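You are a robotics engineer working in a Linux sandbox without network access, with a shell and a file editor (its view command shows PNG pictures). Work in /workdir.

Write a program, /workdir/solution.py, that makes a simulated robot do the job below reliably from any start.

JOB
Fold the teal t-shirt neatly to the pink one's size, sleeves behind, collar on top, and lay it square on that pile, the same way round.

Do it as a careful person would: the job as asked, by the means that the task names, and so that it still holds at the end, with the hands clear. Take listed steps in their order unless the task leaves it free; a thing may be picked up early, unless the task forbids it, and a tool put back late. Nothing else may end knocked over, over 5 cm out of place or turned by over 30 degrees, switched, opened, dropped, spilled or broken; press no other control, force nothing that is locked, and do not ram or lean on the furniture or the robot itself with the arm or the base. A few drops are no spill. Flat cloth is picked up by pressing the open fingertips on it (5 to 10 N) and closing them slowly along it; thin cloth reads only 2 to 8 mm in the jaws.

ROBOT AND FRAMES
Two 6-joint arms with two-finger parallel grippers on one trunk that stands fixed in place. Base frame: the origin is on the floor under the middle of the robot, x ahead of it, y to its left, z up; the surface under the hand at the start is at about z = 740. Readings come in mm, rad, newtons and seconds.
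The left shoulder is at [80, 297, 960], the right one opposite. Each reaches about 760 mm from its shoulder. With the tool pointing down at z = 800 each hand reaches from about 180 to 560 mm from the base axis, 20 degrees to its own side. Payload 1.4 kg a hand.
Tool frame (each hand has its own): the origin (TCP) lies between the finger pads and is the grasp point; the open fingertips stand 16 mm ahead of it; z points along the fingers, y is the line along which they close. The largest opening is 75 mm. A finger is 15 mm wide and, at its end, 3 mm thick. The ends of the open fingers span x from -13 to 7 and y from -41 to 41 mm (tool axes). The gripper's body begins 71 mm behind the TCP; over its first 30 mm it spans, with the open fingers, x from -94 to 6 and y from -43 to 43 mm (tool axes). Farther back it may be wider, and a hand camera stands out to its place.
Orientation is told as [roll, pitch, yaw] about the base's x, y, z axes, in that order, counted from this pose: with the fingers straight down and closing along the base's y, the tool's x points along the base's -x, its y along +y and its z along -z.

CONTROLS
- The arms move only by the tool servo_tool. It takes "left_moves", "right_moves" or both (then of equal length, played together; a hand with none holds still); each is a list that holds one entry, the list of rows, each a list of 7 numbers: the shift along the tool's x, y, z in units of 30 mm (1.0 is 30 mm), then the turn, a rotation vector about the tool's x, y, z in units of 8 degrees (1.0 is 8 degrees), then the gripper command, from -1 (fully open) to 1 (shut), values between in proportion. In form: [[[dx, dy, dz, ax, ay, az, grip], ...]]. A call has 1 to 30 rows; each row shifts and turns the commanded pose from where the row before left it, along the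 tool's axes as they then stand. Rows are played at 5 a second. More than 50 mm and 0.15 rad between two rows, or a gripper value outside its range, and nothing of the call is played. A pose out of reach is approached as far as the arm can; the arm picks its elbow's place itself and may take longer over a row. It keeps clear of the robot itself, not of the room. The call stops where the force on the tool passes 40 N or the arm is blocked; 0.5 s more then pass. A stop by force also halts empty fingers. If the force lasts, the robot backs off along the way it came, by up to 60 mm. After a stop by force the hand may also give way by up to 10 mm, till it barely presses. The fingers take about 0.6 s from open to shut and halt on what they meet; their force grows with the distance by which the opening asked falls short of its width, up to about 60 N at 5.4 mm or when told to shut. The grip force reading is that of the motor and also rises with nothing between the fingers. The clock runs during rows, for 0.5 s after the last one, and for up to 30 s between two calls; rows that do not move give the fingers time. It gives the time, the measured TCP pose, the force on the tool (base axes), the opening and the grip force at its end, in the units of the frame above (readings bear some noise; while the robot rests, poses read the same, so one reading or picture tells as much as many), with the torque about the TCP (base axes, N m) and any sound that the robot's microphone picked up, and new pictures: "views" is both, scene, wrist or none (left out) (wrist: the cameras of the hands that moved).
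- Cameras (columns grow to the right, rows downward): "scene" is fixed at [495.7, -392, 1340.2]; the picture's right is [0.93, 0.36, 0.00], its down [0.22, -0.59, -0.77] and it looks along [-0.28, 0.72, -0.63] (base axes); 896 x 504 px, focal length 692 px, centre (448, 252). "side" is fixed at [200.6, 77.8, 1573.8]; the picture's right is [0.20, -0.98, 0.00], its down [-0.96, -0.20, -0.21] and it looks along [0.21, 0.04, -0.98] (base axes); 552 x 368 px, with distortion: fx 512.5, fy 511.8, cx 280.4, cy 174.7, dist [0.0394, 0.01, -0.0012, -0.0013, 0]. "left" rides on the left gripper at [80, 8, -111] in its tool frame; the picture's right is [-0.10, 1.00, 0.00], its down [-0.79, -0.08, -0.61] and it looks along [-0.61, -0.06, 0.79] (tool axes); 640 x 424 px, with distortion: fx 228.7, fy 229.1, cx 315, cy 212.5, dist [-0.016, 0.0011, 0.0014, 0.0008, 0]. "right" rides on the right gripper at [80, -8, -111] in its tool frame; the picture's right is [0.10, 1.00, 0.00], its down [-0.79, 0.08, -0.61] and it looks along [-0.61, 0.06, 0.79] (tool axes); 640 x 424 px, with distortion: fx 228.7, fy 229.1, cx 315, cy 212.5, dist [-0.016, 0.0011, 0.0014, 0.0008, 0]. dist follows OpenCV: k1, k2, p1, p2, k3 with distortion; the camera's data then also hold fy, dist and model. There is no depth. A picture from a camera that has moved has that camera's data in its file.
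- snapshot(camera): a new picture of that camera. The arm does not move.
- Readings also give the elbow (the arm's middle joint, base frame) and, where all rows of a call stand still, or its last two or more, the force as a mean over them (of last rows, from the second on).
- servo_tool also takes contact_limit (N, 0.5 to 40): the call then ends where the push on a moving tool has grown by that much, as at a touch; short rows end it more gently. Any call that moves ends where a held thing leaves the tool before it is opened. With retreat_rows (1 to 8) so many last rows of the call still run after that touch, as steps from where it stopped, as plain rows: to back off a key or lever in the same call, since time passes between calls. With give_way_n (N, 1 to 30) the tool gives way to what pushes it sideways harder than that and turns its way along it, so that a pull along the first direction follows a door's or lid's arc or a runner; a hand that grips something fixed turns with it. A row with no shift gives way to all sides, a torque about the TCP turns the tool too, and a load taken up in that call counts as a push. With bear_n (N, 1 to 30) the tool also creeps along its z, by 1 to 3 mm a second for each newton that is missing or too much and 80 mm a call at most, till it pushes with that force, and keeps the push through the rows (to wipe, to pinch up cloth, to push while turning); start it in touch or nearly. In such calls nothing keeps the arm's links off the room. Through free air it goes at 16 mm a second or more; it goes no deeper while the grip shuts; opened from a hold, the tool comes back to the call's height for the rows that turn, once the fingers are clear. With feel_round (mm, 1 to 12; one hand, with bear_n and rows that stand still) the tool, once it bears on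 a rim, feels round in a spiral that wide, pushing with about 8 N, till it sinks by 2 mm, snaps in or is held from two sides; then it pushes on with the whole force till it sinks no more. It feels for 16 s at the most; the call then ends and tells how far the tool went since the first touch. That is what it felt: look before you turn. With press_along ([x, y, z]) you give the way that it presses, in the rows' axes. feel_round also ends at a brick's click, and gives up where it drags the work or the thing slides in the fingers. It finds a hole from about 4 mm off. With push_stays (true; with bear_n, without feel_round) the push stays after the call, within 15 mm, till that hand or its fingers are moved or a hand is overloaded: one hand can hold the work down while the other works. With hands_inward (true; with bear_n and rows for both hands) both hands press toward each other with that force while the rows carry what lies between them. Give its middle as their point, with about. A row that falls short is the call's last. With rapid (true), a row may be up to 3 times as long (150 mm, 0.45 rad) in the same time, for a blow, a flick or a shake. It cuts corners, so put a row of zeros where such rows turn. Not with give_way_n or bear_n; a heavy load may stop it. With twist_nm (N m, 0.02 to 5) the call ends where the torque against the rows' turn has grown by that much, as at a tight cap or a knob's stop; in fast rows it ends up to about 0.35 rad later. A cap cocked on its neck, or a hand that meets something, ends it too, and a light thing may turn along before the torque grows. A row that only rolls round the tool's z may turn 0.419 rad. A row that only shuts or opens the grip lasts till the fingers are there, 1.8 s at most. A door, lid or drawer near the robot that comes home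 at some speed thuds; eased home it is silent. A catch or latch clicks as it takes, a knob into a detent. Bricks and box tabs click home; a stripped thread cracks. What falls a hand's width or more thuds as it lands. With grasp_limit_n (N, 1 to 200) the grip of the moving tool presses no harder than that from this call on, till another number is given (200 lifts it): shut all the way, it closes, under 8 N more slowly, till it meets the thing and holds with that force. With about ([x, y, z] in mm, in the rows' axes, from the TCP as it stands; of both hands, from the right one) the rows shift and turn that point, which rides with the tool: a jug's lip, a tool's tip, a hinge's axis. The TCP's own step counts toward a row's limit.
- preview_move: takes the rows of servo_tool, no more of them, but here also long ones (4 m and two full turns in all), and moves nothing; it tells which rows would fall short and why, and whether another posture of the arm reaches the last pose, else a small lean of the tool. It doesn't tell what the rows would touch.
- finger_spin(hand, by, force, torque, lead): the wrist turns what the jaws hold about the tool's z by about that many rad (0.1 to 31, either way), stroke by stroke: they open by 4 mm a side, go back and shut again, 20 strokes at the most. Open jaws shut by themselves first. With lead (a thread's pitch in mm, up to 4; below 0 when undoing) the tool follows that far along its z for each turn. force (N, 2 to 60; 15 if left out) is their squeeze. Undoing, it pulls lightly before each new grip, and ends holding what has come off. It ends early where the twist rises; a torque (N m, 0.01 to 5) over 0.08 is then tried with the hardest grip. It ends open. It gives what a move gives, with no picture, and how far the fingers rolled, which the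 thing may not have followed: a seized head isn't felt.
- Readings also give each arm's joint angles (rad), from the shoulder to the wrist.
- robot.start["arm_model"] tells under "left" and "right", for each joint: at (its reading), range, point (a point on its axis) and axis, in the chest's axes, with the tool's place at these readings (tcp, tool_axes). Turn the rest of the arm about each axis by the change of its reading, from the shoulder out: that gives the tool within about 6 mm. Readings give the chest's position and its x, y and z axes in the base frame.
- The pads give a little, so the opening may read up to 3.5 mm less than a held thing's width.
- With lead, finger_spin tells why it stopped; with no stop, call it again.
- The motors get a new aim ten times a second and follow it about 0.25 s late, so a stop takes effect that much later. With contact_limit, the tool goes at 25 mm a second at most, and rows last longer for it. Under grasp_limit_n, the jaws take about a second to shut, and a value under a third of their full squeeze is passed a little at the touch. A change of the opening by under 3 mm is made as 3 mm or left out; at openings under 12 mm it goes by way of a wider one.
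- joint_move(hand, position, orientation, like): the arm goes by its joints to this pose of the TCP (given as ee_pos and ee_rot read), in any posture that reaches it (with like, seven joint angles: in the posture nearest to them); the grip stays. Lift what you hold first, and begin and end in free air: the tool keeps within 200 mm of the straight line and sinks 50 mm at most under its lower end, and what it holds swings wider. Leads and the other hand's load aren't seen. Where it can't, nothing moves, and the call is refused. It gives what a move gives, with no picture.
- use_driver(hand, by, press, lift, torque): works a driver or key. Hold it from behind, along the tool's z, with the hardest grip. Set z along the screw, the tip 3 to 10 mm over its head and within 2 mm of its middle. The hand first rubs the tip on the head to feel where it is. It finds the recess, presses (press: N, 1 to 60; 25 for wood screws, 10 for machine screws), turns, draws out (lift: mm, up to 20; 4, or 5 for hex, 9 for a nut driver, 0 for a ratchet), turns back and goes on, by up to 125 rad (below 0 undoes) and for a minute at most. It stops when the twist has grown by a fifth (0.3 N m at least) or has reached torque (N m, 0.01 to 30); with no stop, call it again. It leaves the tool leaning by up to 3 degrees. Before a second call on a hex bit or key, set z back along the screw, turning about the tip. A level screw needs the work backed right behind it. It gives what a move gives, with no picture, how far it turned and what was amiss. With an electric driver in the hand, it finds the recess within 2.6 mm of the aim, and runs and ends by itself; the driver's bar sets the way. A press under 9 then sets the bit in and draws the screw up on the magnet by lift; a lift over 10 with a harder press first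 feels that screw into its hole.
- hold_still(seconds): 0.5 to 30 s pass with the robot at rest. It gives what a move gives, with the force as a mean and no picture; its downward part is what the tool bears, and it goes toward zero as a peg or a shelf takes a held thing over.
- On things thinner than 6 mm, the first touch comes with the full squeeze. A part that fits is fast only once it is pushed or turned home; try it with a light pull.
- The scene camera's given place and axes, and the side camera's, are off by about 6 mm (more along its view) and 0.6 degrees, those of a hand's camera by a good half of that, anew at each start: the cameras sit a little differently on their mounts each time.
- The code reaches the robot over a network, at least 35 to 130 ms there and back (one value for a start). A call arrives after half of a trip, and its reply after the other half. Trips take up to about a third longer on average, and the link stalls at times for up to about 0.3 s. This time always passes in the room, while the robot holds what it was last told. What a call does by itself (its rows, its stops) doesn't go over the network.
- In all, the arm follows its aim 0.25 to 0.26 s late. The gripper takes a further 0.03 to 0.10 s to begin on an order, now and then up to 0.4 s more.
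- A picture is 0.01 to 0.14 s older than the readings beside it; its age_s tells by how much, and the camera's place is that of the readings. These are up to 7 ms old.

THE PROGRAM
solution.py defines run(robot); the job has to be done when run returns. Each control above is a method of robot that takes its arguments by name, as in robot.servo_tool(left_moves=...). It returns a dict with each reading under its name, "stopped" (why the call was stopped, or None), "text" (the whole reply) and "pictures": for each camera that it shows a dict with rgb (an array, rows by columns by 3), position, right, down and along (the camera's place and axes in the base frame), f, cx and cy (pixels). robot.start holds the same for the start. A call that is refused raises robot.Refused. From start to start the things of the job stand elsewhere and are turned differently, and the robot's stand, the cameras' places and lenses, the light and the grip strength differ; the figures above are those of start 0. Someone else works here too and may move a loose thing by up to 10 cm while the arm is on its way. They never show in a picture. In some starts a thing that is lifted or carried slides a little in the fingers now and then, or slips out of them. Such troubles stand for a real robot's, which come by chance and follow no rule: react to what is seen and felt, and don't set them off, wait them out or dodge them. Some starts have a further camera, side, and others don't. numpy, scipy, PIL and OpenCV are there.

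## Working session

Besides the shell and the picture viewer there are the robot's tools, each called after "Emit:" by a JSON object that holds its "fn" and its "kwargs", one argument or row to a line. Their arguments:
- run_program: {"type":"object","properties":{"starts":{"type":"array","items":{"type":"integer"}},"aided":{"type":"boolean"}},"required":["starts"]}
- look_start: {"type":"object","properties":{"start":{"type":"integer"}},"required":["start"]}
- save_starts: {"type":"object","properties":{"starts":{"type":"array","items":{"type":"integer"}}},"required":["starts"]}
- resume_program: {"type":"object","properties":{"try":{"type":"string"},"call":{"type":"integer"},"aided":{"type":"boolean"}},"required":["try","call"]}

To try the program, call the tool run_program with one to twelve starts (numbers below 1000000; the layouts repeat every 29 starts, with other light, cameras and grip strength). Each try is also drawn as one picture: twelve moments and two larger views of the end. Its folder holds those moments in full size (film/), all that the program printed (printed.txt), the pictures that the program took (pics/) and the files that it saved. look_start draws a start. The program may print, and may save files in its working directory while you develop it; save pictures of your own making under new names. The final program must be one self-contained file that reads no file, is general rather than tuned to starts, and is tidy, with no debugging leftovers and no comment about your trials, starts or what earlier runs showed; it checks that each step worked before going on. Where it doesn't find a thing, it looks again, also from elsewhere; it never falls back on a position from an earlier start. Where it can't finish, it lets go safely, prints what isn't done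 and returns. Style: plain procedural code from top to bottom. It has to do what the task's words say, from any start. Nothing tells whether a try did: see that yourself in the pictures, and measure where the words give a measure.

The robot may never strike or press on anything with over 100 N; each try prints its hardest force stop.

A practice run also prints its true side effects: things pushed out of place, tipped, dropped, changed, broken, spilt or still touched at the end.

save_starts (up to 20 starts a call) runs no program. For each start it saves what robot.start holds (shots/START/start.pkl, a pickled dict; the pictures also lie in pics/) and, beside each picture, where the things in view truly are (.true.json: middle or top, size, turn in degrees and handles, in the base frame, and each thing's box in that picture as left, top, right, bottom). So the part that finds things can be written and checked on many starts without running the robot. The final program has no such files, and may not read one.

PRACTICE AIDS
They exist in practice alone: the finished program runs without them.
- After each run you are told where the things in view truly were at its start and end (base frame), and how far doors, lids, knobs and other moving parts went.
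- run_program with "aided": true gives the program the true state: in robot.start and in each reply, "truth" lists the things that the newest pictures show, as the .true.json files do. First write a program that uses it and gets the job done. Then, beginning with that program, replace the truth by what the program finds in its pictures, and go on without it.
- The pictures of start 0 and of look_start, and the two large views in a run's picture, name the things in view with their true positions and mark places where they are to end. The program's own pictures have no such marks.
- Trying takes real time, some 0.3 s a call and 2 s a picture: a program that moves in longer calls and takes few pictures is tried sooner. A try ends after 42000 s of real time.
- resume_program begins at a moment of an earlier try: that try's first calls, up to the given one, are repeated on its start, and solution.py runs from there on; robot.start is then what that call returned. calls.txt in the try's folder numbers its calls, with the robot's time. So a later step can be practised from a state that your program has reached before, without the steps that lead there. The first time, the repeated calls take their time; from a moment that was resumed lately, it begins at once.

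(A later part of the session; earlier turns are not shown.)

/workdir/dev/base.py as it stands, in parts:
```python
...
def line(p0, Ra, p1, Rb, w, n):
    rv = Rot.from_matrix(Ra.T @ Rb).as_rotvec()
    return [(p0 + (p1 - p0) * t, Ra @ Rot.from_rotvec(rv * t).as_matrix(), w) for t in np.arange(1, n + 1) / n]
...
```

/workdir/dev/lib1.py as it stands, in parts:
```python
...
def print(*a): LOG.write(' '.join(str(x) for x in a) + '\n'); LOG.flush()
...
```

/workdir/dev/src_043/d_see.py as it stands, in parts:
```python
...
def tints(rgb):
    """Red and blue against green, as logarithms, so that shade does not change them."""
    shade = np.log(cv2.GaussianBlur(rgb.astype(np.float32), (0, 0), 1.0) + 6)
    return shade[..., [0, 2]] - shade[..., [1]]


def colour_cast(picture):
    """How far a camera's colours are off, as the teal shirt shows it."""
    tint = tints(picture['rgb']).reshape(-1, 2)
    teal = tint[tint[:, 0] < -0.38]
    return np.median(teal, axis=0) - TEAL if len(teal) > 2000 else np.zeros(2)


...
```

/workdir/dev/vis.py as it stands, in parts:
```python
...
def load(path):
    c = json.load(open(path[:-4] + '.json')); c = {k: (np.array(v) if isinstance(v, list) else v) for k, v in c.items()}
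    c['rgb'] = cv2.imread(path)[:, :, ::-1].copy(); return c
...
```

```bash
cd /workdir; cat src/e_job.py
```

```text
# ---------------------------------------------------------------- looking for things

def look(rig, camera):
    """A new picture; that of a hand's camera with the known errors of the arm's readings taken out."""
    view = read_picture(rig['robot'].snapshot(camera=camera)['pictures'][camera], rig['cast'][camera])
    if camera not in HANDS:
        return view
    tip, axes = read_pose(rig, camera)
    view.update(pivot=tip, free=~gripper_mask(view, tip, axes, rig['now'][camera + '_grip_width']))
    shift, turn = misreading(rig, camera, tip, axes)
    return displaced(dict(view, position=view['position'] + axes @ rig['errors'][camera][9:]), turn, shift)


def overview(rig, hands, step=(0, 0)):
    rig['opening'].update({h: 22 for h in hands})
    glide(rig, [{h: OVERVIEW[h] + aim_at(step, 0, 0) for h in hands}])


def find_shirt(rig, doubt=1.0):
    """The frame of the shirt while it lies flat, as all the cameras that see it agree on it."""
    for step in ((0, 0), (70, 60), (20, -90)):
        overview(rig, HANDS, step)
        fits = [search_shirt(look(rig, h), doubt) for h in HANDS]
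        frames = [frame for frame, _, met in fits if met > 0.7]
        if frames:
            return np.mean(frames, axis=0)
    raise Trouble('I do not see the teal t-shirt lying flat')


def learn_errors(rig, hand, shirt):
    """The hand looks at the flat shirt from several sides. Its known shape tells by how much the arm's readings are off."""
    rig['errors'][hand] = np.zeros(len(ERROR_SIZES))
    spread, good = np.diag(ERROR_SIZES ** 2), 0
    for aim in [OVERVIEW[hand], *SURVEY[hand]]:
        glide(rig, [{hand: aim}])
        view = look(rig, hand)
        frame, lean = shirt, np.zeros(3)
        for _ in range(2):
            frame, more, met = match(leaned(view, lean), flat_rim(view), OUTLINE, frame, 30)
            lean += more
        if met > 0.75:
            rig['chests'].append(chest_of(leaned(view, lean), frame, CLOTH))
            turn = Rot.from_rotvec([0, 0, shirt[2] - frame[2]], degrees=True) * Rot.from_rotvec([*lean[:2], 0], degrees=True)
            twist = np.r_[turn.as_rotvec(degrees=True), place(shirt, within(frame, view['pivot'])) - view['pivot'][:2], lean[2]]
            effect = effects(hand, *read_pose(rig, hand))
            gain = spread @ effect.T @ np.linalg.inv(effect @ spread @ effect.T + np.diag(VIEW_NOISE ** 2))
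            rig['errors'][hand] += gain @ twist
            spread, good = spread - gain @ effect @ spread, good + 1
    glide(rig, [{hand: OVERVIEW[hand]}, {hand: ASIDE[hand]}])
    return good >= 3


def calibrate(rig):
    """Finds the flat shirt, and by it the errors of both arms' readings."""
    for _ in range(3):
        before = look(rig, 'scene')
        shirt = find_shirt(rig, 10)
        frame, _, met = match(before, flat_rim(before), OUTLINE, shirt, 2)
        if met > 0.35 and abs(frame[2] - shirt[2]) < 10 and np.linalg.norm(frame[:2] - shirt[:2]) < 50:
            shirt = np.r_[(place(frame, (200, 0)) + place(shirt, (200, 0))) / 2 - 200 * heading(frame[2]), frame[2]]
        glide(rig, [{RIGHT: ASIDE[RIGHT]}])
        if all([learn_errors(rig, h, shirt) for h in HANDS]) and not stirred(before, look(rig, 'scene')):
            return shirt
    raise Trouble('I could not get my bearings from the teal t-shirt')


def spot_pile(rig):
    """Roughly the middle of the pink shirt."""
    for step in ((0, 0), (110, -110), (0, -280)):
        overview(rig, [RIGHT], step)
        patch = pink_patch(look(rig, RIGHT))
        if len(patch) > 4000:
            return patch.mean(0)
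    raise Trouble('I do not see the pink t-shirt')


def find_pile(rig, middle):
    """The pink shirt's frame, size and outline, and from where it was seen; it is looked for first about the given middle."""
    for _ in range(4):
        glide(rig, [{RIGHT: aim_at((max(0.7 * middle[0] + 47, 250), middle[1] + 215), 1005, -4, -4)}])
        view = look(rig, RIGHT)
        patch = pink_patch(view)
        if len(patch) < 4000:
            middle = spot_pile(rig)
            continue
        frame, length, widths = measure(patch, 0)
        model = model_of(view, pile_rim(view), frame, PILE_RIM)
        model = model[(abs(model[:, :2]) < np.array([length, widths.max()]) / 2 + 12).all(1)]
        if len(np.unique(np.arctan2(model[:, 1], model[:, 0]) // 0.1)) > 53 and np.linalg.norm(frame[:2] - middle) < 20:
            return dict(frame=frame, length=length, width=widths.max(), model=model, viewpoint=rig['aim'][RIGHT])
        middle = frame[:2]
    raise Trouble('I do not see the whole of the pink t-shirt')


def follow_pile(rig, pile, hand, leeway):
    """The pile's frame; a new one if the part of it that this hand's camera sees has moved by more than the leeway."""
    view = look(rig, hand)
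    rim = pile_rim(view)
    view['free'] &= ~grown(view['teal'], 5)
    fits = [match(view, rim, pile['model'], moved(pile['frame'], u, v)) for u in (0, -70, 70) for v in (0, -70, 70)]
    frame, _, best = max(fits, key=lambda fit: fit[2])
    stayed = any(met > 0.5 and np.linalg.norm(near[:2] - pile['frame'][:2]) < leeway for near, _, met in fits)
    return pile['frame'] if stayed or best < 0.8 or len(rim[0]) < 120 else frame


def find_halved(rig, crease):
    """The frames of the halved shirt's crease and collar; it is looked for about the given crease."""
    for step in ((-20, -20), (-20, -90), (40, 40)):
        glide(rig, [{LEFT: OVERVIEW[LEFT] + aim_at(step, 0, 0), RIGHT: aim_at((330, -220), 980, 20)}])
        view = look(rig, LEFT)
        shirt, alike = search_print(rig, view, moved(crease, -MIDDLE, 0), CLOTH + 6)
        edge, _, met = match(view, flat_rim(view), CREASE, moved(shirt, MIDDLE + 5, 0), 0.3)
        edge = moved(edge, 0, within(edge, place(shirt, (MIDDLE + 5, 0)))[1])
        reach = within(edge, largest_patch(from_above(view, view['teal'], CLOTH + 6, 2)))[:, 0]
        if alike > 0.7 and met > 0.4 and -35 < reach.min() and reach.max() < MIDDLE + 45:
            return edge, moved(shirt, LENGTH, 0)
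    raise Trouble('the shirt does not lie neatly halved')


# ---------------------------------------------------------------- the job

def pinch(rig, grips, least=1.2, level=TABLE):
    """Pinches the cloth up at grips, (x, y, yaw, tilt) for each hand; tells whether it was there and is held."""
    hands = list(grips)
    before = look(rig, 'scene')

    def over(height):
        return {h: aim_at((x, y), level + height, yaw, tilt) for h, (x, y, yaw, tilt) in grips.items()}

    rig['opening'].update({h: PINCH for h in hands})
    glide(rig, [over(90), over(40)])
    if not stirred(before, look(rig, 'scene')):
        glide(rig, [over(17)], 100)
        for hand in hands:
            bear(rig, hand, [PINCH] * 8, 0.4)
        for hand in hands:
            bear(rig, hand, [*range(PINCH - 4, 7, -4), 0, 0, 0], 0.9)
        set_fingers(rig, hands, 0)
        shift(rig, hands, [(0, 0, 50)], watch=False)
        if all(holds(rig, h) and rig['now'][h + '_grip_width'] > least for h in hands):
            rig['picked'].update(over(22))
            return True
        glide(rig, [over(22)], 100, watch=False)
        set_fingers(rig, hands, 22)
    shift(rig, hands, [(0, 0, 90)])
    return False


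def take_middle(rig, shirt):
    """Both hands pinch the flat shirt half way up, near its sides."""
    def grip(hand, frame):
        spot, yaw = place(frame, (MIDDLE + ASKEW[hand], SIDE[hand] * WIDE)), frame[2] + {LEFT: -80, RIGHT: 70}[hand]
        return (*spot, yaw, least_tilt(rig, hand, spot, yaw))

    for _ in range(4):
        glide(rig, [{h: aim_at(grip(h, shirt)[:2], TABLE + 130, *grip(h, shirt)[2:]) for h in HANDS}])
        views = {h: look(rig, h) for h in HANDS}
        fits = {h: match(view, flat_rim(view), OUTLINE, shirt) for h, view in views.items()}
        if min(met for _, _, met in fits.values()) > 0.5 and pinch(rig, {h: grip(h, fits[h][0]) for h in HANDS}):
            return
        shirt = find_shirt(rig)
    raise Trouble('I could not pick up the shirt')


def halve(rig, crease):
    """Hangs the shirt from its middle and lays it down toward the robot, so that its lower half ends up behind."""
    def key(frame, u, height):
        return {h: aim_at(place(frame, (u, SIDE[h] * (WIDE + TAUT))), TABLE + height, frame[2] + {LEFT: -80, RIGHT: 70}[h], 5) for h in HANDS}

    middle = np.mean([fingertips(rig, h)[:2] for h in HANDS], axis=0)
    above = np.r_[place(crease, (MIDDLE + 2, 0)), crease[2]]
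    start = np.r_[middle, crease[2]]
    glide(rig, [key(start + 0.15 * (above - start), 0, 170), key(start + 0.5 * (above - start), 0, 275), key(above, 0, 285)], 140)
    for way in (((MIDDLE - 5, 242), (160, 165)), ((96, 97), (20, 40), (0, 15))):
        glide(rig, [key(crease, u, height) for u, height in way], 120, watch=False)
    let_go(rig, HANDS, -15 * heading(crease[2]))


def take_side(rig, crease, fold):
    """Both hands pinch the halved shirt on its left fold line, the left one at the crease and the right one at the shoulder.

    Returns where they hold it, as u from the middle of its length, and how far the line between them is turned from the crease's normal.
    """
    for inward, least in ((3, 2.5), (7, 2.5), (10, 1.2), (14, 1.2)):
        crease, neck = find_halved(rig, crease)
        corner = place(crease, (inward, fold + CORNER))
        if pinch(rig, {LEFT: (*corner, crease[2] - 8, min(4, 0.45 * (corner[0] - STAND[0] - 95)))}, least):
            break
    else:
        raise Trouble('I could not pick up the halved shirt')
    rig['picked'][LEFT] = aim_at(corner, TABLE + 35, crease[2] - 8, 12, 55)
    glide(rig, [rig['picked']], 125)
    neck, yaw = moved(neck, 0, 14, -4), crease[2] + 25
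    spot = place(neck, (-SHOULDER, fold))
    tilt = least_tilt(rig, RIGHT, spot, yaw)
    glide(rig, [{RIGHT: aim_at(spot - (0, 120), TABLE + 170, yaw, tilt)}])
    for short in SHOULDER + 10 * np.arange(4):
        glide(rig, [{RIGHT: aim_at(spot - (0, 45), TABLE + 110, yaw, tilt)}])
        view = look(rig, RIGHT)
        found, _, met = match(view, flat_rim(view), COLLAR, neck, 0.3)
        if met > 0.78 and np.linalg.norm(found[:2] - neck[:2]) < 25:
            neck = found
        spot = place(np.r_[neck[:2], crease[2]], (-short, fold))
        if pinch(rig, {RIGHT: (*spot, yaw, tilt)}, 3.5):
            along, aside = within((*corner, crease[2]), spot)
            start = (inward - along - short) / 2
            return {LEFT: start, RIGHT: start + np.hypot(along, aside) - SLACK}, np.degrees(np.arctan2(aside, along))
    raise Trouble('I could not pick up the shoulder')


def across(rig, aim):
    """The left hand's aim, tilted till it is within reach with the camera clear of the right shoulder; or None."""
    for tilt in sorted(range(-30, 11, 2), key=lambda tilt: abs(tilt - aim[4])):
        tilted = aim_at(aim[:2], aim[2], aim[3], tilt, aim[5])
        tip, axes = as_read(rig, LEFT, tilted)
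        if room(LEFT, tip, axes[None])[0] > 0.035 and np.linalg.norm((tip + axes @ CAMERA - MOUNT[RIGHT])[:2]) > 118:
            return tilted


def lay_keys(rig, frame, held, fold, trim, draw=0):
    """The hands' aims for laying the hanging shirt on the pile: down on its left, trailing it to the right, and back in an arc.

    trim tells how much farther ahead to land it, and how much farther to the right to trail its crease and its shoulder;
    draw, how far to draw it ahead as it touches down, if the robot's stand leaves room for that.
    """
    def key(v, height, turns, u, lead=0):
        return {h: aim_at(place(frame, (held[h] + u, v - (h == RIGHT) * lead)), PILE_TOP + height, frame[2] + turns[h][0], *turns[h][1:]) for h in HANDS}

    high = {LEFT: (0, -30, 82), RIGHT: (25, 52, -15)}
    far = {LEFT: (0, -30, 90), RIGHT: (18, 56, -4)}
    over = {LEFT: (-8, 0, 80), RIGHT: (25, 38, -18)}
    back = {LEFT: (-8, 0, 62), RIGHT: (25, 22, -20)}
    low = {LEFT: (-8, -9, 38), RIGHT: (25, 12, -10)}
    u, lead = AHEAD + trim[0], np.clip(LEAD + trim[2] - trim[1], 0, 30)
    draw = np.clip(place(frame, (held[LEFT] + u, 94))[0] - STAND[0] - 6, 0, draw)
    for swing in np.arange(SWING + trim[1], 20, -2):
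        slant = TRAIL + min(0.45 * (SWING + trim[1] - swing), 16 + 0.4 * max(trim[1], 0))
        keys = [key(132, 400, high, u - draw), key(132, 370, high, u - draw), key(94, 313, high, u - draw),
                key(57, TRAIL + 15, high, u - 0.3 * draw), key(7, TRAIL, high, u), key(-swing, slant, far, u, lead),
                key(-swing, 208, far, u, lead), key(-0.38 * swing, 180, over, u, lead / 2), key(17, 125, back, u / 2)]
        keys = [{**aims, LEFT: across(rig, aims[LEFT])} for aims in keys]
        if all(aims[LEFT] is not None for aims in keys):
            return keys + [key(59, 72, back, -1), key(fold - 30, 35, low, -3), key(fold - 16, 18, low, -3)]
    raise Trouble('the pile is out of reach')


def hang(rig, end):
    """Lifts the halved shirt off the table by its left fold line, and carries it part of the way to the aims end."""
    start = dict(rig['aim'])

    def between(way, turned, z):
        return {h: np.r_[start[h][:2] + way * (end[h] - start[h])[:2], z, start[h][3:] + turned * (end[h] - start[h])[3:]] for h in HANDS}

    glide(rig, [between(0.05, 0.3, TABLE + 170), between(0.2, 0.8, TABLE + 350), between(0.45, 0.8, PILE_TOP + 400)], 125)


def retake(rig, frame, keys, shoulder):
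    """The right hand pinches the shoulder again where it let go, and both lift the shirt off the pile; tells whether they did."""
    yaw = frame[2] + 25
    for step in ((2, 18), (-4, 10)):
        spot = place((*shoulder, frame[2]), step)
        tilt = least_tilt(rig, RIGHT, spot, yaw)
        glide(rig, [{RIGHT: aim_at(spot + 40 * heading(frame[2] - 90), PILE_TOP + 190, yaw, tilt)}])
        if pinch(rig, {RIGHT: (*spot, yaw, tilt)}, 3.5, PILE_TOP + 14):
            high = {h: keys[0][h] + aim_at(95 * heading(frame[2] - 90), -170, 0) for h in HANDS}
            clear = [{h: high[h] + aim_at(v * heading(frame[2] + 90), 170, 0) for h in HANDS} for v in (50, 190)]
            glide(rig, [keys[-3], keys[-4], high, *clear], 160)
            return True
    return False


def lay_on_pile(rig, pile, fold, held, turn):
    """Lays the halved shirt on the pile to and fro, so that both sides end up behind.

    The left hand keeps hold while the right one looks at the result; a shirt that lies badly is lifted and laid again.
    """
    trim, draw = np.array([np.clip(2 * turn - 7, -6, 8), 0, 0]), 0
    hang(rig, lay_keys(rig, pile['frame'], held, fold, trim)[0])
    pile['frame'] = follow_pile(rig, pile, LEFT, 45)
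    away = 22 * heading(pile['frame'][2] + 90)
    for landing in range(1, LANDINGS + 1):
        frame = pile['frame']
        keys = lay_keys(rig, frame, held, fold, trim, draw)
        glide(rig, keys[:1], 125)
        glide(rig, keys[1:7], 110, watch=False)
        glide(rig, keys[7:], 110, watch=False)
        rig['picked'] = dict(keys[-1])
        if landing == LANDINGS or not holds(rig, LEFT):
            break
        glide(rig, [{LEFT: keys[-1][LEFT] + aim_at((0, 0), 3, 8, 3, 20)}], watch=False)
        shoulder = fingertips(rig, RIGHT)[:2]
        let_go(rig, [RIGHT], away)
        faults, off = inspect(rig, pile)
        if max(faults.values()) <= 1 or not retake(rig, frame, keys, shoulder):
            glide(rig, [{LEFT: keys[-1][LEFT]}], watch=False)
            break
        if faults.get('it has a pleat', 0) > 1:
            off, draw = off + [10, 10, 0], DRAW
        trim = np.clip(trim + off * [0.6, -1, -1] - [0, 8, 8], -22, 22)
    let_go(rig, [h for h in HANDS if rig['opening'][h] == 0], away)


def over_pile(frame, way, yaw):
    """The right hand's aims for a way over the pile, each point of which is (u, v, height)."""
    return [{RIGHT: aim_at(place(frame, (u, v)), PILE_TOP + height, frame[2] + yaw)} for u, v, height in way]


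def smooth(rig, frame):
    """Pats both side folds flat."""
    spots = [(-70, -85), (25, -85), (45, 80), (-55, 80)]
    draw_back(rig)
    rig['opening'][RIGHT] = 56
    glide(rig, over_pile(frame, [(*spots[0], 100)], 75))
    glide(rig, over_pile(frame, [(*spot, height) for spot in spots for height in (62, 2, 3, 62)], 75), 130)


def sides_of(patch, pile):
    """For the pile's far, left, near and right edge: how far each point of the patch lies beyond it, and where along it."""
    half = np.array([pile['length'] + 2, pile['width'] + 6]) / 2
    return [sign * within(pile['frame'], patch)[:, [axis, 1 - axis]] - (half[axis], 0) for sign in (1, -1) for axis in (0, 1)]


def inspect(rig, pile):
    """Looks at the folded shirt from above. Where the pink shirt shows beside it, the pile's frame is put right.

    Returns each fault that it may have, as a share of what is allowed; and how far its near right corner lies beyond
    the pile's near edge, and its near and far right corners beyond the pile's right edge.
    """
    frame, teal, pink = pile['frame'], 0, 0
    rig['opening'][RIGHT] = 22
    for v in (45, -25):
        glide(rig, over_pile(frame, [(0, v, 260)], 88))
        view = look(rig, RIGHT)
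        teal = np.maximum(teal, from_above(view, view['teal'], PACKET, 2))
        pink = np.maximum(pink, from_above(view, view['pink'] & view['free'], PILE_RIM, 2))
    patch = largest_patch(teal)
    shirt, alike = search_print(rig, view, moved(frame, -pile['length'] / 2 - MIDDLE, 0), PACKET)
    if len(patch) < 4000 or alike < 0.6:
        return {'the shirt does not lie on the pile with its front up': 2}, np.zeros(3)
    sides = sides_of(patch, pile)
    first, middle, last = (np.array([side[abs(side[:, 1] - at) < 25, 0].max(initial=-50) for side in sides]) for at in (-70, 0, 70))
    beyond = np.array([side[:, 0].max() for side in sides])
    bare = np.array([side[:, 0].max() for side in sides_of(largest_patch(np.maximum(teal, pink)), pile)])
    bare *= (bare > 16) & (bare > beyond + 12)
    astray = bare[:2] - bare[2:]
    pile['frame'] = moved(frame, *astray)
    beyond -= np.r_[astray, -astray]
    collar = within(frame, place(shirt, (CHEST[1], 0)))[1]
    print('Its far, left, near and right edges lie %d, %d, %d and %d mm beyond those of the pink shirt.' % tuple(beyond))
    edges = (first + middle + last) / 3
    faults = {'it is not of the pink shirt\'s size': abs(edges[:2] + edges[2:]).max() / 25,
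              'it does not lie on the pile edge to edge': abs(beyond).max() / 25,
              'it is not square': abs(last - first).max() / 30,
              'a part sticks out': max(side[:, 0].max() - edge for side, edge in zip(sides, middle)) / 15,
              'the collar is not in the middle': abs(collar) / 28,
              'it has a pleat': furrow(view, frame) / 0.18}
    return faults, np.array([last[2], last[3], first[3] + 5])


def do_job(rig):
    shirt = calibrate(rig)
    pile = find_pile(rig, spot_pile(rig))
    fold = pile['width'] / 2 - BULGE
    beside = max(place(pile['frame'], (u, pile['width'] / 2))[1] for u in (-120, 120)) + 185
    crease = np.array([308, np.clip(beside, -10, 30), 0])
    halved = False
    for _ in range(4):
        try:
            if not halved:
                take_middle(rig, shirt)
                halve(rig, crease)
                halved = True
            glide(rig, [{RIGHT: pile['viewpoint']}])
            pile['frame'] = follow_pile(rig, pile, RIGHT, 10)
            lay_on_pile(rig, pile, fold, *take_side(rig, crease, fold))
            smooth(rig, pile['frame'])
            return [fault for fault, share in inspect(rig, pile)[0].items() if share > 1]
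        except Slip as slip:
            print('Starting this step again:', slip)
            put_back(rig)
            draw_back(rig)
    raise Trouble('the shirt kept slipping out of the fingers')


def run(robot):
    rig = dict(robot=robot, now=robot.start, opening={h: 75 for h in HANDS}, aim={h: np.zeros(6) for h in HANDS},
               errors={h: np.zeros(len(ERROR_SIZES)) for h in HANDS}, chests=[], picked={},
               cast={camera: colour_cast(picture) for camera, picture in robot.start['pictures'].items()})
    try:
        wrong = do_job(rig)
    except Trouble as trouble:
        wrong = [str(trouble)]
    try:
        if rig['picked']:
            put_back(rig)
        draw_back(rig)
    except Trouble as trouble:
        set_fingers(rig, HANDS, 75)
        wrong.append(str(trouble))
    print('Not done: ' + '; '.join(wrong) + '.' if wrong else 'Done: the teal t-shirt lies folded on the pile.')
```

```bash
cd /workdir; cat dev/x_dev.py | head -80; python3 - <<'E'
import cv2,glob,numpy as np
fs=sorted(glob.glob('runs/043_start283/pics/*.png'))
print(len(fs)); print([f.split('/')[-1] for f in fs[:24]])
ims=[cv2.resize(cv2.imread(f),(480,318)) for f in fs[4:20]]
cv2.imwrite('/tmp/a.png',np.vstack([np.hstack(ims[i:i+4]) for i in range(0,16,4)]))
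E
```

```text
# ---- dev logging (not part of the final program)
import os, time, traceback, sys, pickle
np.set_printoptions(precision=1, suppress=True, linewidth=200)
LOG = open('log.txt', 'w'); T0 = time.time(); N = [0]; RIG = []; PAT = 0
def log(*a): LOG.write(' '.join(str(x) for x in a) + '\n'); LOG.flush()
def start_number(): return int(os.environ.get('DRY') or os.getcwd().split('start')[-1])
def stage():
    names = [f.name for f in traceback.extract_stack()]; names = names[names.index("run") + 2:] if 'run' in names else names
    return '/'.join(n for n in dict.fromkeys(names) if n not in ('stage', 'play', 'glide', 'match', 'run', 'look', 'logged', '<dictcomp>', '<listcomp>', 'servo_tool', 'do_job'))[:30]
_play, _match, _look, _run, _measure, _stirred = play, match, look, run, measure, stirred
def true_teal(r):
    for t in r.get('truth', []):
        if 'teal' in t['name']: log('   TRUE', np.array(t['own_corners']).astype(int).tolist(), t['neck'], t['top_z'], 'wall %.0f' % (time.time() - T0))
def play(rig, rows, **kw):
    RIG[:] = [rig]
    st = stage(); extra = (st in SHOW) and 'bear_n' not in kw
    _play(rig, rows, **kw, **({'views': 'both'} if extra else {})); r = rig['now']; N[0] += 1
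    for h in rows:
        log('%3d %-26s t=%.1f %s' % (N[0], st, r['clock'], h[0]), fingertips(rig, h), np.degrees(r[h + '_ee_rot']).round(), 'F', np.array(r[h + '_ft_force']).round(), 'w', r[h + '_grip_width'], r[h + '_grasp_force'], r['stopped'] or '', 'wall %.0f' % (time.time() - T0))
    for l in r['text'].split('\n'):
        if 'reach' in l or 'sound' in l or 'left the' in l: log('   !!', l[:200])
    if extra: true_teal(r)
SHOW = ('lay_on_pile',)
def look(rig, camera):
    N[0] += 1; v = _look(rig, camera)
    if not os.environ.get('DRY'): pickle.dump({k: v[k] for k in ('lens', 'position', 'pivot', 'axes')}, open('view_%03d_%s.pkl' % (N[0], camera), 'wb'))
    return v
def match(view, rim, model, frame, *a):
    r = _match(view, rim, model, frame, *a)
    if 'search' in [f.name[:6] for f in traceback.extract_stack()] or 'learn' in stage(): return r
    log('    match', stage(), 'frame', r[0], 'moved', r[0] - frame, 'lean', r[1], 'met %.2f' % r[2], len(rim[0])); return r
def stirred(a, b):
    log('    stirred', [int((~grown(~(a['teal'] & b['wood'] | a['wood'] & b['teal']), k)).sum()) for k in (0, 2, 4)]); return _stirred(a, b)
def measure(patch, near):
    r = _measure(patch, near); log('    measure', stage(), r[0], 'len %.0f' % r[1], r[2].round()); return r
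def logged(f):
    def logged(*a):
        r = f(*a); log('  =', f.__name__, {k: v for k, v in r.items() if k not in ('model', 'viewpoint')} if isinstance(r, dict) else r, a[0]['errors'] if f.__name__ == 'calibrate' else ''); return r
    return logged
calibrate, find_pile, search_shirt, search_print, find_halved, follow_pile, take_side = (logged(f) for f in (calibrate, find_pile, search_shirt, search_print, find_halved, follow_pile, take_side))
_pinch = pinch
def pinch(rig, grips, *a):
    log('  grips', {h: np.array(g) for h, g in grips.items()}); return _pinch(rig, grips, *a)
def run(robot):
    v = VAR.get(start_number(), {}); globals().update(v); log('VAR', v)
    _run(robot)
K = [0]
def shoot(rig, name, cams=(RIGHT,)):
    for cam in cams:
        if cam not in rig['cast']: continue
        r = rig['robot'].snapshot(camera=cam); p = dict(r['pictures'][cam]); K[0] += 1
        if cam in HANDS:
            tip, axes = read_pose(rig, cam); sh, turn = misreading(rig, cam, tip, axes)
            v = displaced(dict(position=np.array(p['position']) + axes @ rig['errors'][cam][9:], pivot=tip, axes=np.array([p['right'], p['down'], p['along']])), turn, sh)
            p.update(position=v['position'], right=v['axes'][0], down=v['axes'][1], along=v['axes'][2]); p['free'] = ~gripper_mask(dict(v, lens=np.array([[p['f'], 0, p['cx']], [0, p['f'], p['cy']], [0, 0, 1]]), teal=p['rgb'][..., 0]), tip + sh, turn @ axes, 22); true_teal(r)
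        cv2.imwrite('m_%02d_%s_%s.png' % (K[0], name, cam), p['rgb'][..., ::-1]); pickle.dump({k: v for k, v in p.items() if k != 'rgb'}, open('m_%02d_%s_%s.pkl' % (K[0], name, cam), 'wb'))
def at(f, u, v, z, yaw, tilt=0, roll=0): return {RIGHT: aim_at(place(f, (u, v)), PILE_TOP + z, f[2] + yaw, tilt, roll)}
def top(rig, f, name):
    glide(rig, [at(f, -10, -60, 215, 80)]); shoot(rig, name, (RIGHT, 'scene'))
def scan(rig, f, name):
    keep = rig['opening'][RIGHT]; rig['opening'][RIGHT] = 22
    for u, v in ((-30, -50), (20, -50), (20, 10), (-30, 10), (-30, 70), (20, 70)):
        glide(rig, [at(f, u, v, 130, 80)]); shoot(rig, 'n' + name)
    top(rig, f, name); rig['opening'][RIGHT] = keep
furrow = (lambda f: lambda *a: (lambda r: (log('  = furrow %.2f' % r), r)[1])(f(*a)))(furrow)
_lay_keys = lay_keys
def lay_keys(rig, frame, *a):
    r = _lay_keys(rig, frame, *a); log('  = widest_swing', within(frame, r[5][LEFT])[1].round(), [int(k[LEFT][4]) for k in r[:9]], 'draw', a[3:], 'trim', a[2]); return r
_inspect = inspect; INS = [0]; SCAN = 0
def inspect(rig, pile):
    r = _inspect(rig, pile); INS[0] += 1; name = 'i%d' % INS[0] if 'lay_on' in stage() else 'end'
    log('  = inspect', name, np.array(list(r[0].values())).round(2).tolist(), r[1])
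    if os.environ.get('FORCE') and name in ('i1', 'i2'): r[0]['it has a pleat'] = 2
    if not os.environ.get('DRY'): scan(rig, pile['frame'], 'end') if SCAN and name == 'end' else shoot(rig, name, (RIGHT,))
    return r
46
['000_left.png', '000_right.png', '000_scene.png', '000_side.png', '001_scene.png', '003_left.png', '004_right.png', '008_left.png', '010_left.png', '013_left.png', '015_left.png', '018_left.png', '020_left.png', '024_right.png', '026_right.png', '029_right.png', '031_right.png', '034_right.png', '036_scene.png', '038_left.png', '039_right.png', '043_left.png', '045_left.png', '048_left.png']
```

View /tmp/a.png

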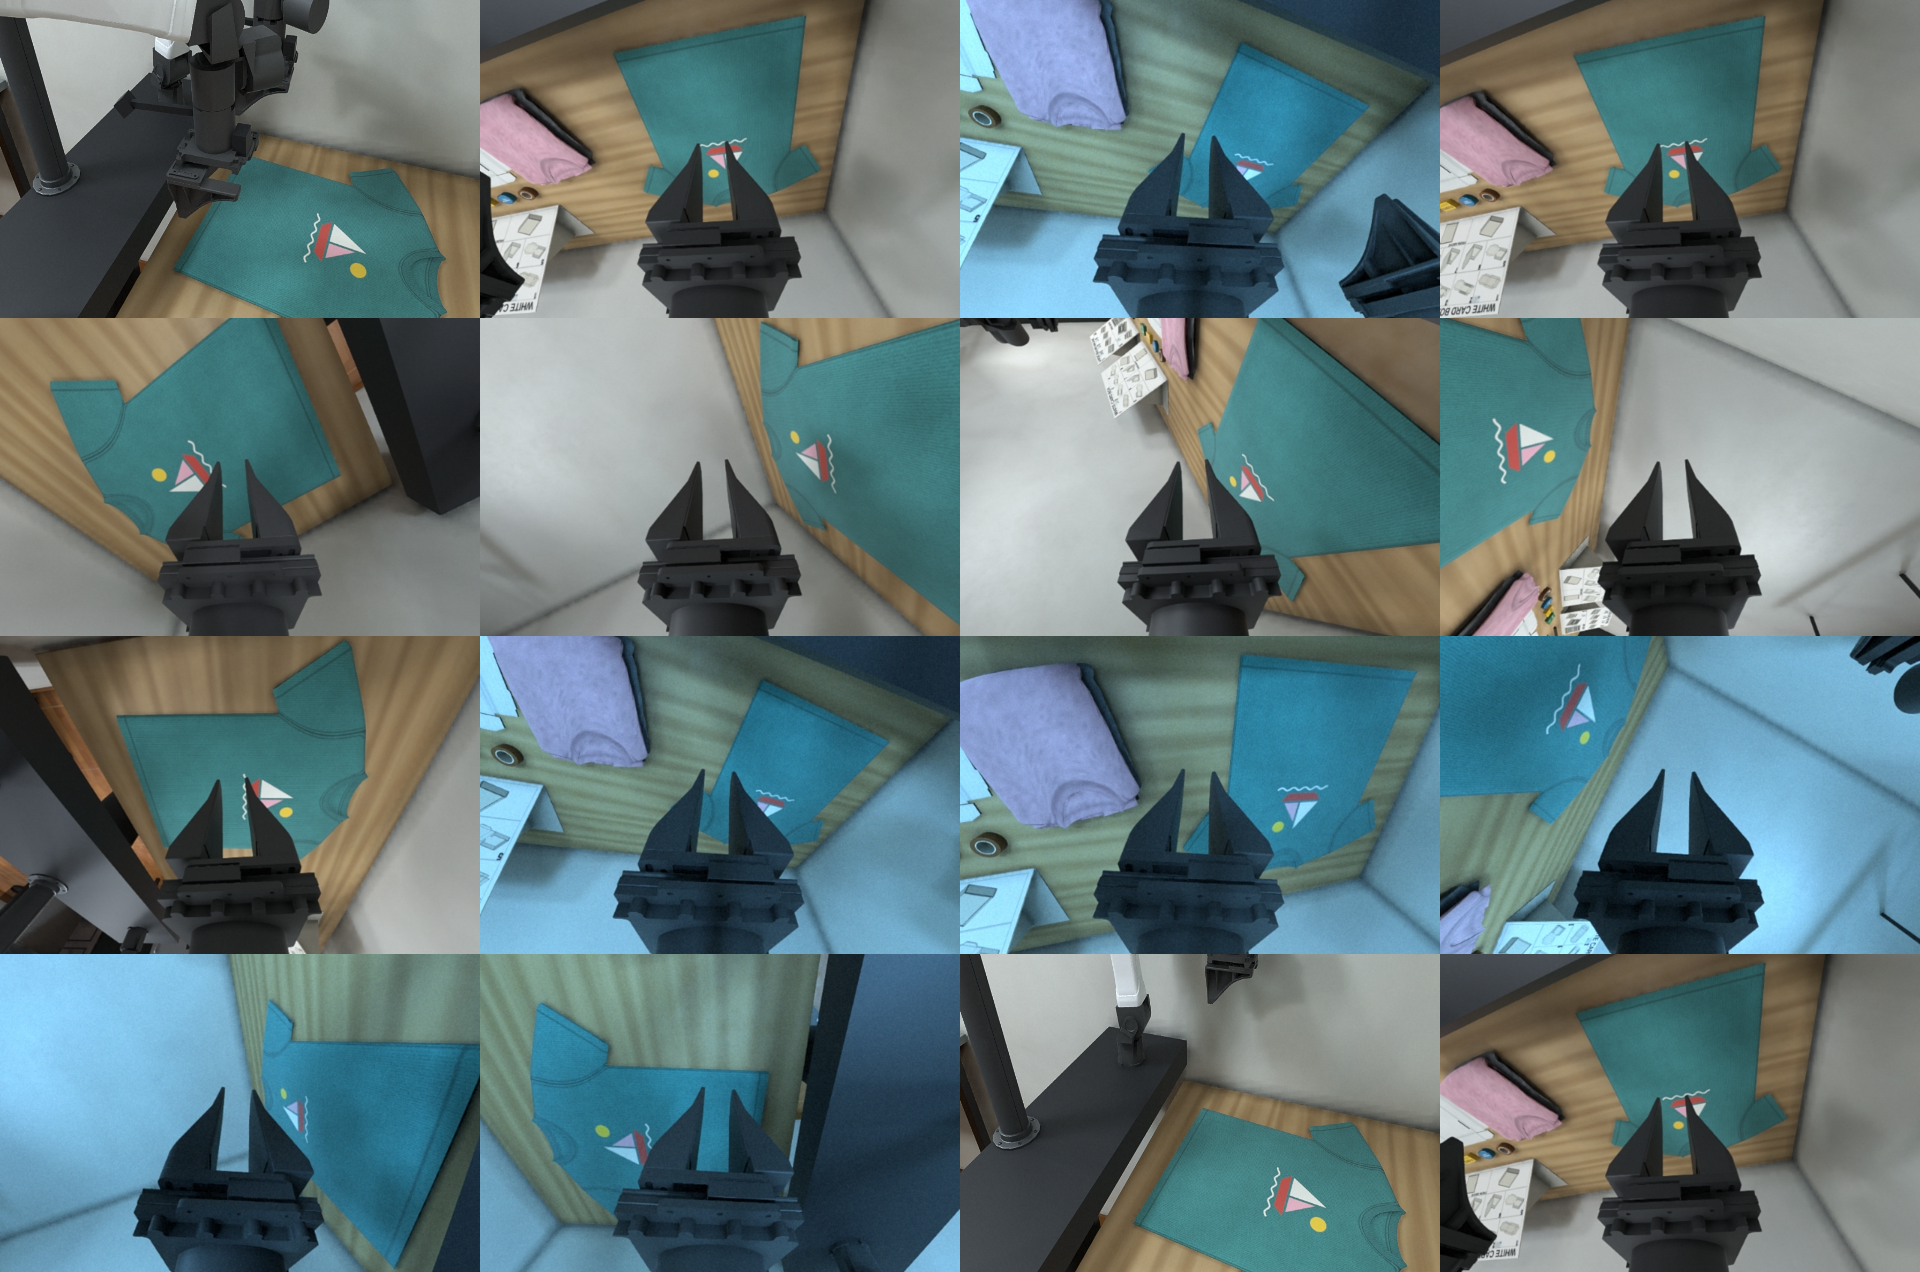

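```bash
cd /workdir; cat > /tmp/c1.py <<'E'
import cv2,glob,numpy as np,sys,os,re
src=''.join(open('src/'+f).read() for f in ('a_head.py','b_kin.py','c_move.py','d_see.py','e_job.py')); exec(src)
np.set_printoptions(precision=2,suppress=True,linewidth=200)
seen={}
for d in sorted(glob.glob('runs/*_start*'))+sorted(glob.glob('shots/*')):
    s=int(re.findall(r'(\d+)$',d)[0])
    if s not in seen and os.path.exists(d+'/pics/000_left.png'): seen[s]=d
print(len(seen))
rows=[]
for s,d in sorted(seen.items()):
    for c in ('left','right','scene'):
        rgb=cv2.imread(d+'/pics/000_%s.png'%c)[...,::-1]
        cast=colour_cast({'rgb':rgb})
        rows.append((s,c,*cast))
for c in ('left','right','scene'):
    a=np.array([r[2:] for r in rows if r[1]==c]); ss=[r[0] for r in rows if r[1]==c]
    print(c,a.mean(0),a.std(0),a.min(0),a.max(0))
    for i in np.argsort(-np.linalg.norm(a,axis=1))[:10]: print('  ',ss[i],a[i])
import pickle; pickle.dump(seen,open('/tmp/seen.pkl','wb'))
E
python3 /tmp/c1.py
```

```text
53
left [-0.01 -0.02] [0.03 0.03] [-0.11 -0.08] [0.05 0.04]
   4 [-0.11  0.03]
   244 [ 0.04 -0.08]
   269 [ 0.03 -0.08]
   11 [ 0.05 -0.07]
   27 [-0.   -0.08]
   13 [ 0.05 -0.06]
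   233 [ 0.04 -0.06]
   262 [-0.02 -0.07]
   283 [-0.06  0.04]
   251 [-0.06  0.03]
right [ 0.02 -0.02] [0.04 0.05] [-0.11 -0.14] [0.11 0.22]
   283 [0.11 0.22]
   244 [ 0.05 -0.14]
   252 [ 0.1  -0.11]
   11 [ 0.1  -0.09]
   262 [ 0.08 -0.11]
   21 [-0.11  0.05]
   288 [ 0.07 -0.08]
   24 [ 0.08 -0.05]
   15 [ 0.05 -0.08]
   269 [ 0.05 -0.06]
scene [ 0.01 -0.02] [0.04 0.03] [-0.09 -0.12] [0.11 0.05]
   238 [ 0.07 -0.12]
   244 [ 0.11 -0.08]
   286 [ 0.07 -0.09]
   245 [-0.09  0.01]
   10 [ 0.08 -0.02]
   20 [ 0.08 -0.03]
   262 [ 0.04 -0.07]
   274 [-0.06  0.05]
   15 [ 0.02 -0.08]
   12 [ 0.07 -0.01]
```

```bash
cd /workdir; ls runs | wc -l; ls runs | head -5; ls shots 2>/dev/null | head -40; cat > /tmp/c2.py <<'E'
import cv2,glob,numpy as np,sys,os,re,pickle
src=''.join(open('src/'+f).read() for f in ('a_head.py','b_kin.py','c_move.py','d_see.py','e_job.py')); exec(src)
np.set_printoptions(precision=2,suppress=True,linewidth=200)
seen=pickle.load(open('/tmp/seen.pkl','rb'))
ims=[]
for s in (283,244,4,11,252,21):
    row=[]
    for c in ('left','right'):
        bgr=cv2.imread(seen[s]+'/pics/000_%s.png'%c); t=tints(bgr[...,::-1]).reshape(-1,2)
        H=np.histogram2d(t[:,1],t[:,0],bins=318,range=[[-1,1],[-1.4,0.8]])[0]
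        h=cv2.applyColorMap((np.log1p(H)/np.log1p(H).max()*255).astype(np.uint8),cv2.COLORMAP_JET)
        cv2.line(h,(int(1.4/2.2*318),0),(int(1.4/2.2*318),318),(255,255,255)); cv2.line(h,(0,159),(318,159),(255,255,255))
        row+= [cv2.resize(bgr,(480,318)),h]
    ims.append(np.hstack(row))
cv2.imwrite('/tmp/a.png',np.vstack(ims[:4]))
E
python3 /tmp/c2.py
```

```text
296
004_start0
005_start19
005_start21
005_start26
006_start12
0
1
10
11
12
13
14
15
16
17
18
19
2
20
21
22
23
24
25
26
27
28
3
4
5
6
7
8
9
```

View /tmp/a.png

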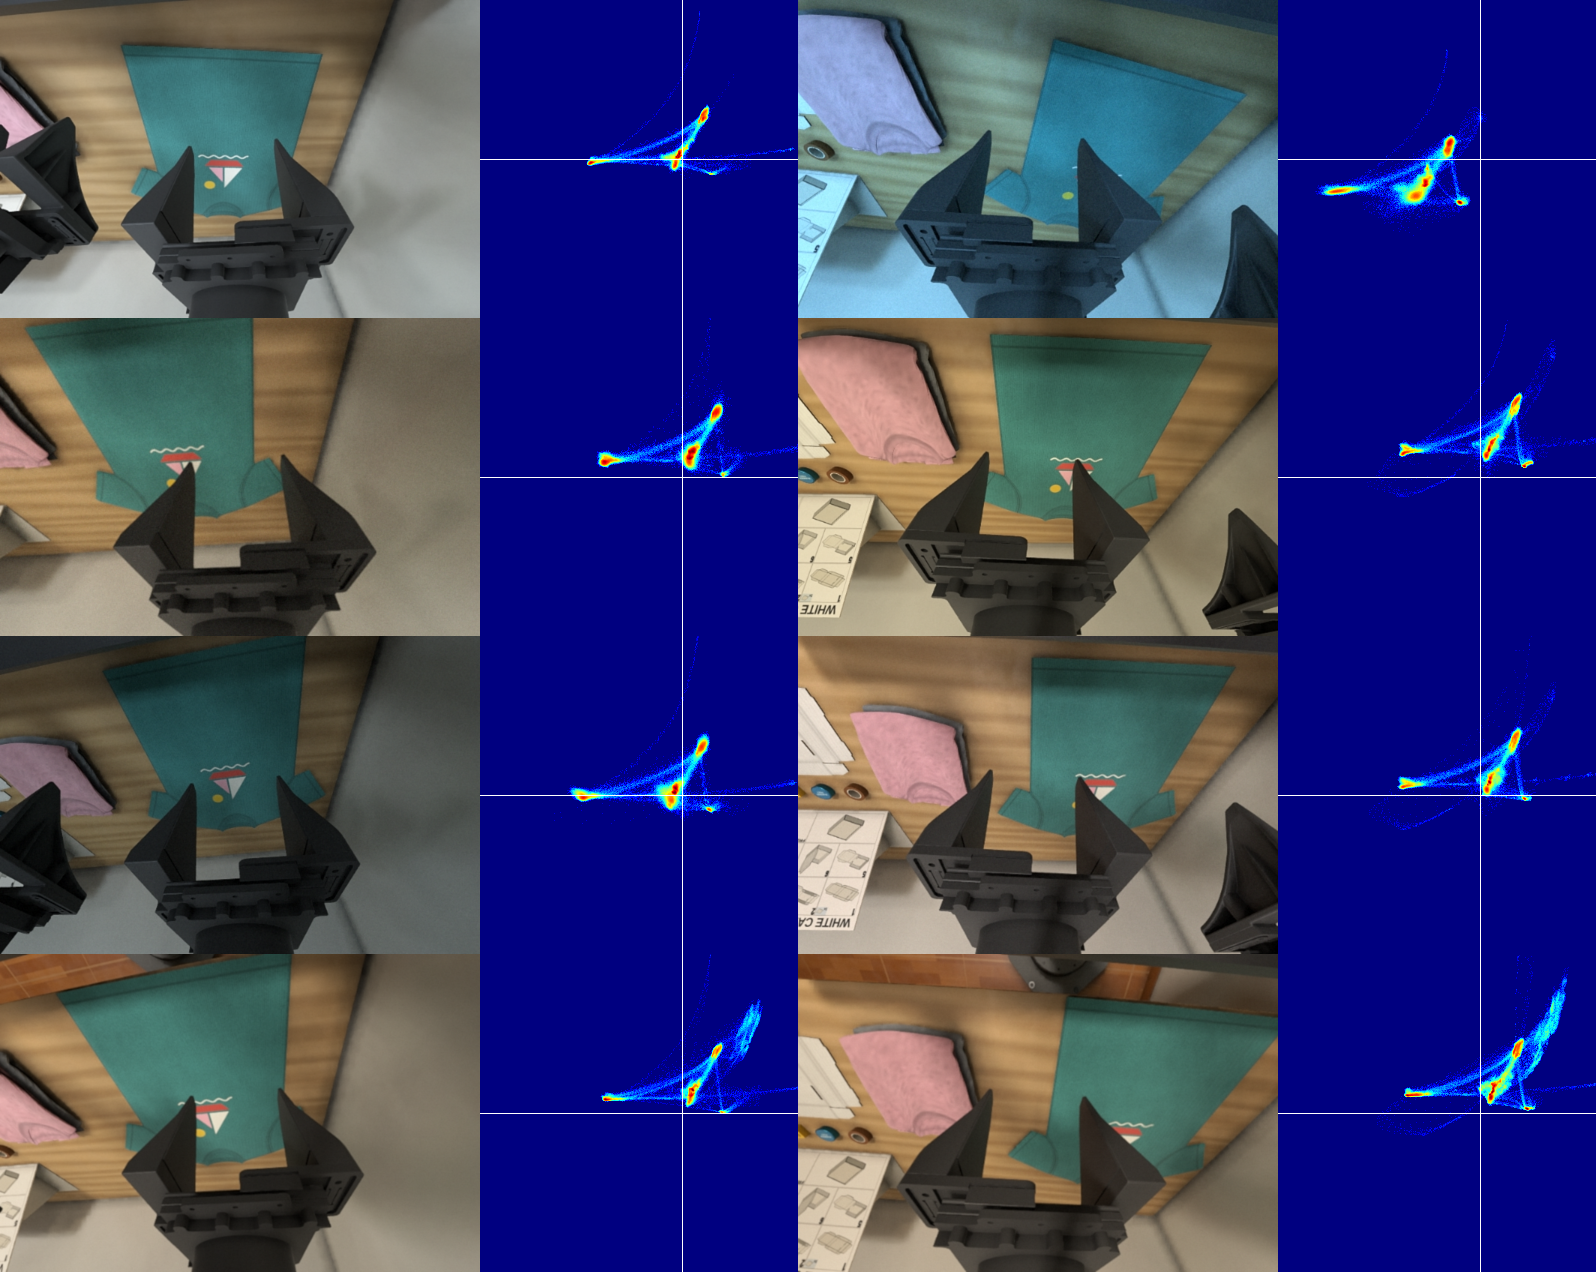

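Emit:
{"fn": "save_starts", "kwargs": {
  "starts": [5000,5001,5002,5003,5004,5005,5006,5007,5008,5009,5010,5011,5012,5013,5014,5015,5016,5017,5018,5019]
}}

```text
shots/5000: start.pkl, pics/000_scene.true.json, pics/000_right.true.json, pics/000_left.true.json, pics/000_side.true.json
shots/5001: start.pkl, pics/000_scene.true.json, pics/000_right.true.json, pics/000_left.true.json, pics/000_side.true.json
shots/5002: start.pkl, pics/000_scene.true.json, pics/000_right.true.json, pics/000_left.true.json, pics/000_side.true.json
shots/5003: start.pkl, pics/000_scene.true.json, pics/000_right.true.json, pics/000_left.true.json, pics/000_side.true.json
shots/5004: start.pkl, pics/000_scene.true.json, pics/000_right.true.json, pics/000_left.true.json, pics/000_side.true.json
shots/5005: start.pkl, pics/000_scene.true.json, pics/000_right.true.json, pics/000_left.true.json, pics/000_side.true.json
shots/5006: start.pkl, pics/000_scene.true.json, pics/000_right.true.json, pics/000_left.true.json, pics/000_side.true.json
shots/5007: start.pkl, pics/000_scene.true.json, pics/000_right.true.json, pics/000_left.true.json, pics/000_side.true.json
shots/5008: start.pkl, pics/000_scene.true.json, pics/000_right.true.json, pics/000_left.true.json, pics/000_side.true.json
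shots/5009: start.pkl, pics/000_scene.true.json, pics/000_right.true.json, pics/000_left.true.json, pics/000_side.true.json
shots/5010: start.pkl, pics/000_scene.true.json, pics/000_right.true.json, pics/000_left.true.json, pics/000_side.true.json
shots/5011: start.pkl, pics/000_scene.true.json, pics/000_right.true.json, pics/000_left.true.json, pics/000_side.true.json
shots/5012: start.pkl, pics/000_scene.true.json, pics/000_right.true.json, pics/000_left.true.json, pics/000_side.true.json
shots/5013: start.pkl, pics/000_scene.true.json, pics/000_right.true.json, pics/000_left.true.json, pics/000_side.true.json
shots/5014: start.pkl, pics/000_scene.true.json, pics/000_right.true.json, pics/000_left.true.json, pics/000_side.true.json
shots/5015: start.pkl, pics/000_scene.true.json, pics/000_right.true.json, pics/000_left.true.json, pics/000_side.true.json
shots/5016: start.pkl, pics/000_scene.true.json, pics/000_right.true.json, pics/000_left.true.json, pics/000_side.true.json
shots/5017: start.pkl, pics/000_scene.true.json, pics/000_right.true.json, pics/000_left.true.json, pics/000_side.true.json
shots/5018: start.pkl, pics/000_scene.true.json, pics/000_right.true.json, pics/000_left.true.json, pics/000_side.true.json
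shots/5019: start.pkl, pics/000_scene.true.json, pics/000_right.true.json, pics/000_left.true.json, pics/000_side.true.json
```

Emit:
{"fn": "save_starts", "kwargs": {
  "starts": [5020,5021,5022,5023,5024,5025,5026,5027,5028,5029,5030,5031,5032,5033,5034,5035,5036,5037,5038,5039]
}}

```text
shots/5020: start.pkl, pics/000_scene.true.json, pics/000_right.true.json, pics/000_left.true.json, pics/000_side.true.json
shots/5021: start.pkl, pics/000_scene.true.json, pics/000_right.true.json, pics/000_left.true.json, pics/000_side.true.json
shots/5022: start.pkl, pics/000_scene.true.json, pics/000_right.true.json, pics/000_left.true.json, pics/000_side.true.json
shots/5023: start.pkl, pics/000_scene.true.json, pics/000_right.true.json, pics/000_left.true.json, pics/000_side.true.json
shots/5024: start.pkl, pics/000_scene.true.json, pics/000_right.true.json, pics/000_left.true.json, pics/000_side.true.json
shots/5025: start.pkl, pics/000_scene.true.json, pics/000_right.true.json, pics/000_left.true.json, pics/000_side.true.json
shots/5026: start.pkl, pics/000_scene.true.json, pics/000_right.true.json, pics/000_left.true.json, pics/000_side.true.json
shots/5027: start.pkl, pics/000_scene.true.json, pics/000_right.true.json, pics/000_left.true.json, pics/000_side.true.json
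shots/5028: start.pkl, pics/000_scene.true.json, pics/000_right.true.json, pics/000_left.true.json, pics/000_side.true.json
shots/5029: start.pkl, pics/000_scene.true.json, pics/000_right.true.json, pics/000_left.true.json, pics/000_side.true.json
shots/5030: start.pkl, pics/000_scene.true.json, pics/000_right.true.json, pics/000_left.true.json, pics/000_side.true.json
shots/5031: start.pkl, pics/000_scene.true.json, pics/000_right.true.json, pics/000_left.true.json, pics/000_side.true.json
shots/5032: start.pkl, pics/000_scene.true.json, pics/000_right.true.json, pics/000_left.true.json, pics/000_side.true.json
shots/5033: start.pkl, pics/000_scene.true.json, pics/000_right.true.json, pics/000_left.true.json, pics/000_side.true.json
shots/5034: start.pkl, pics/000_scene.true.json, pics/000_right.true.json, pics/000_left.true.json, pics/000_side.true.json
shots/5035: start.pkl, pics/000_scene.true.json, pics/000_right.true.json, pics/000_left.true.json, pics/000_side.true.json
shots/5036: start.pkl, pics/000_scene.true.json, pics/000_right.true.json, pics/000_left.true.json, pics/000_side.true.json
shots/5037: start.pkl, pics/000_scene.true.json, pics/000_right.true.json, pics/000_left.true.json, pics/000_side.true.json
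shots/5038: start.pkl, pics/000_scene.true.json, pics/000_right.true.json, pics/000_left.true.json, pics/000_side.true.json
shots/5039: start.pkl, pics/000_scene.true.json, pics/000_right.true.json, pics/000_left.true.json, pics/000_side.true.json
```

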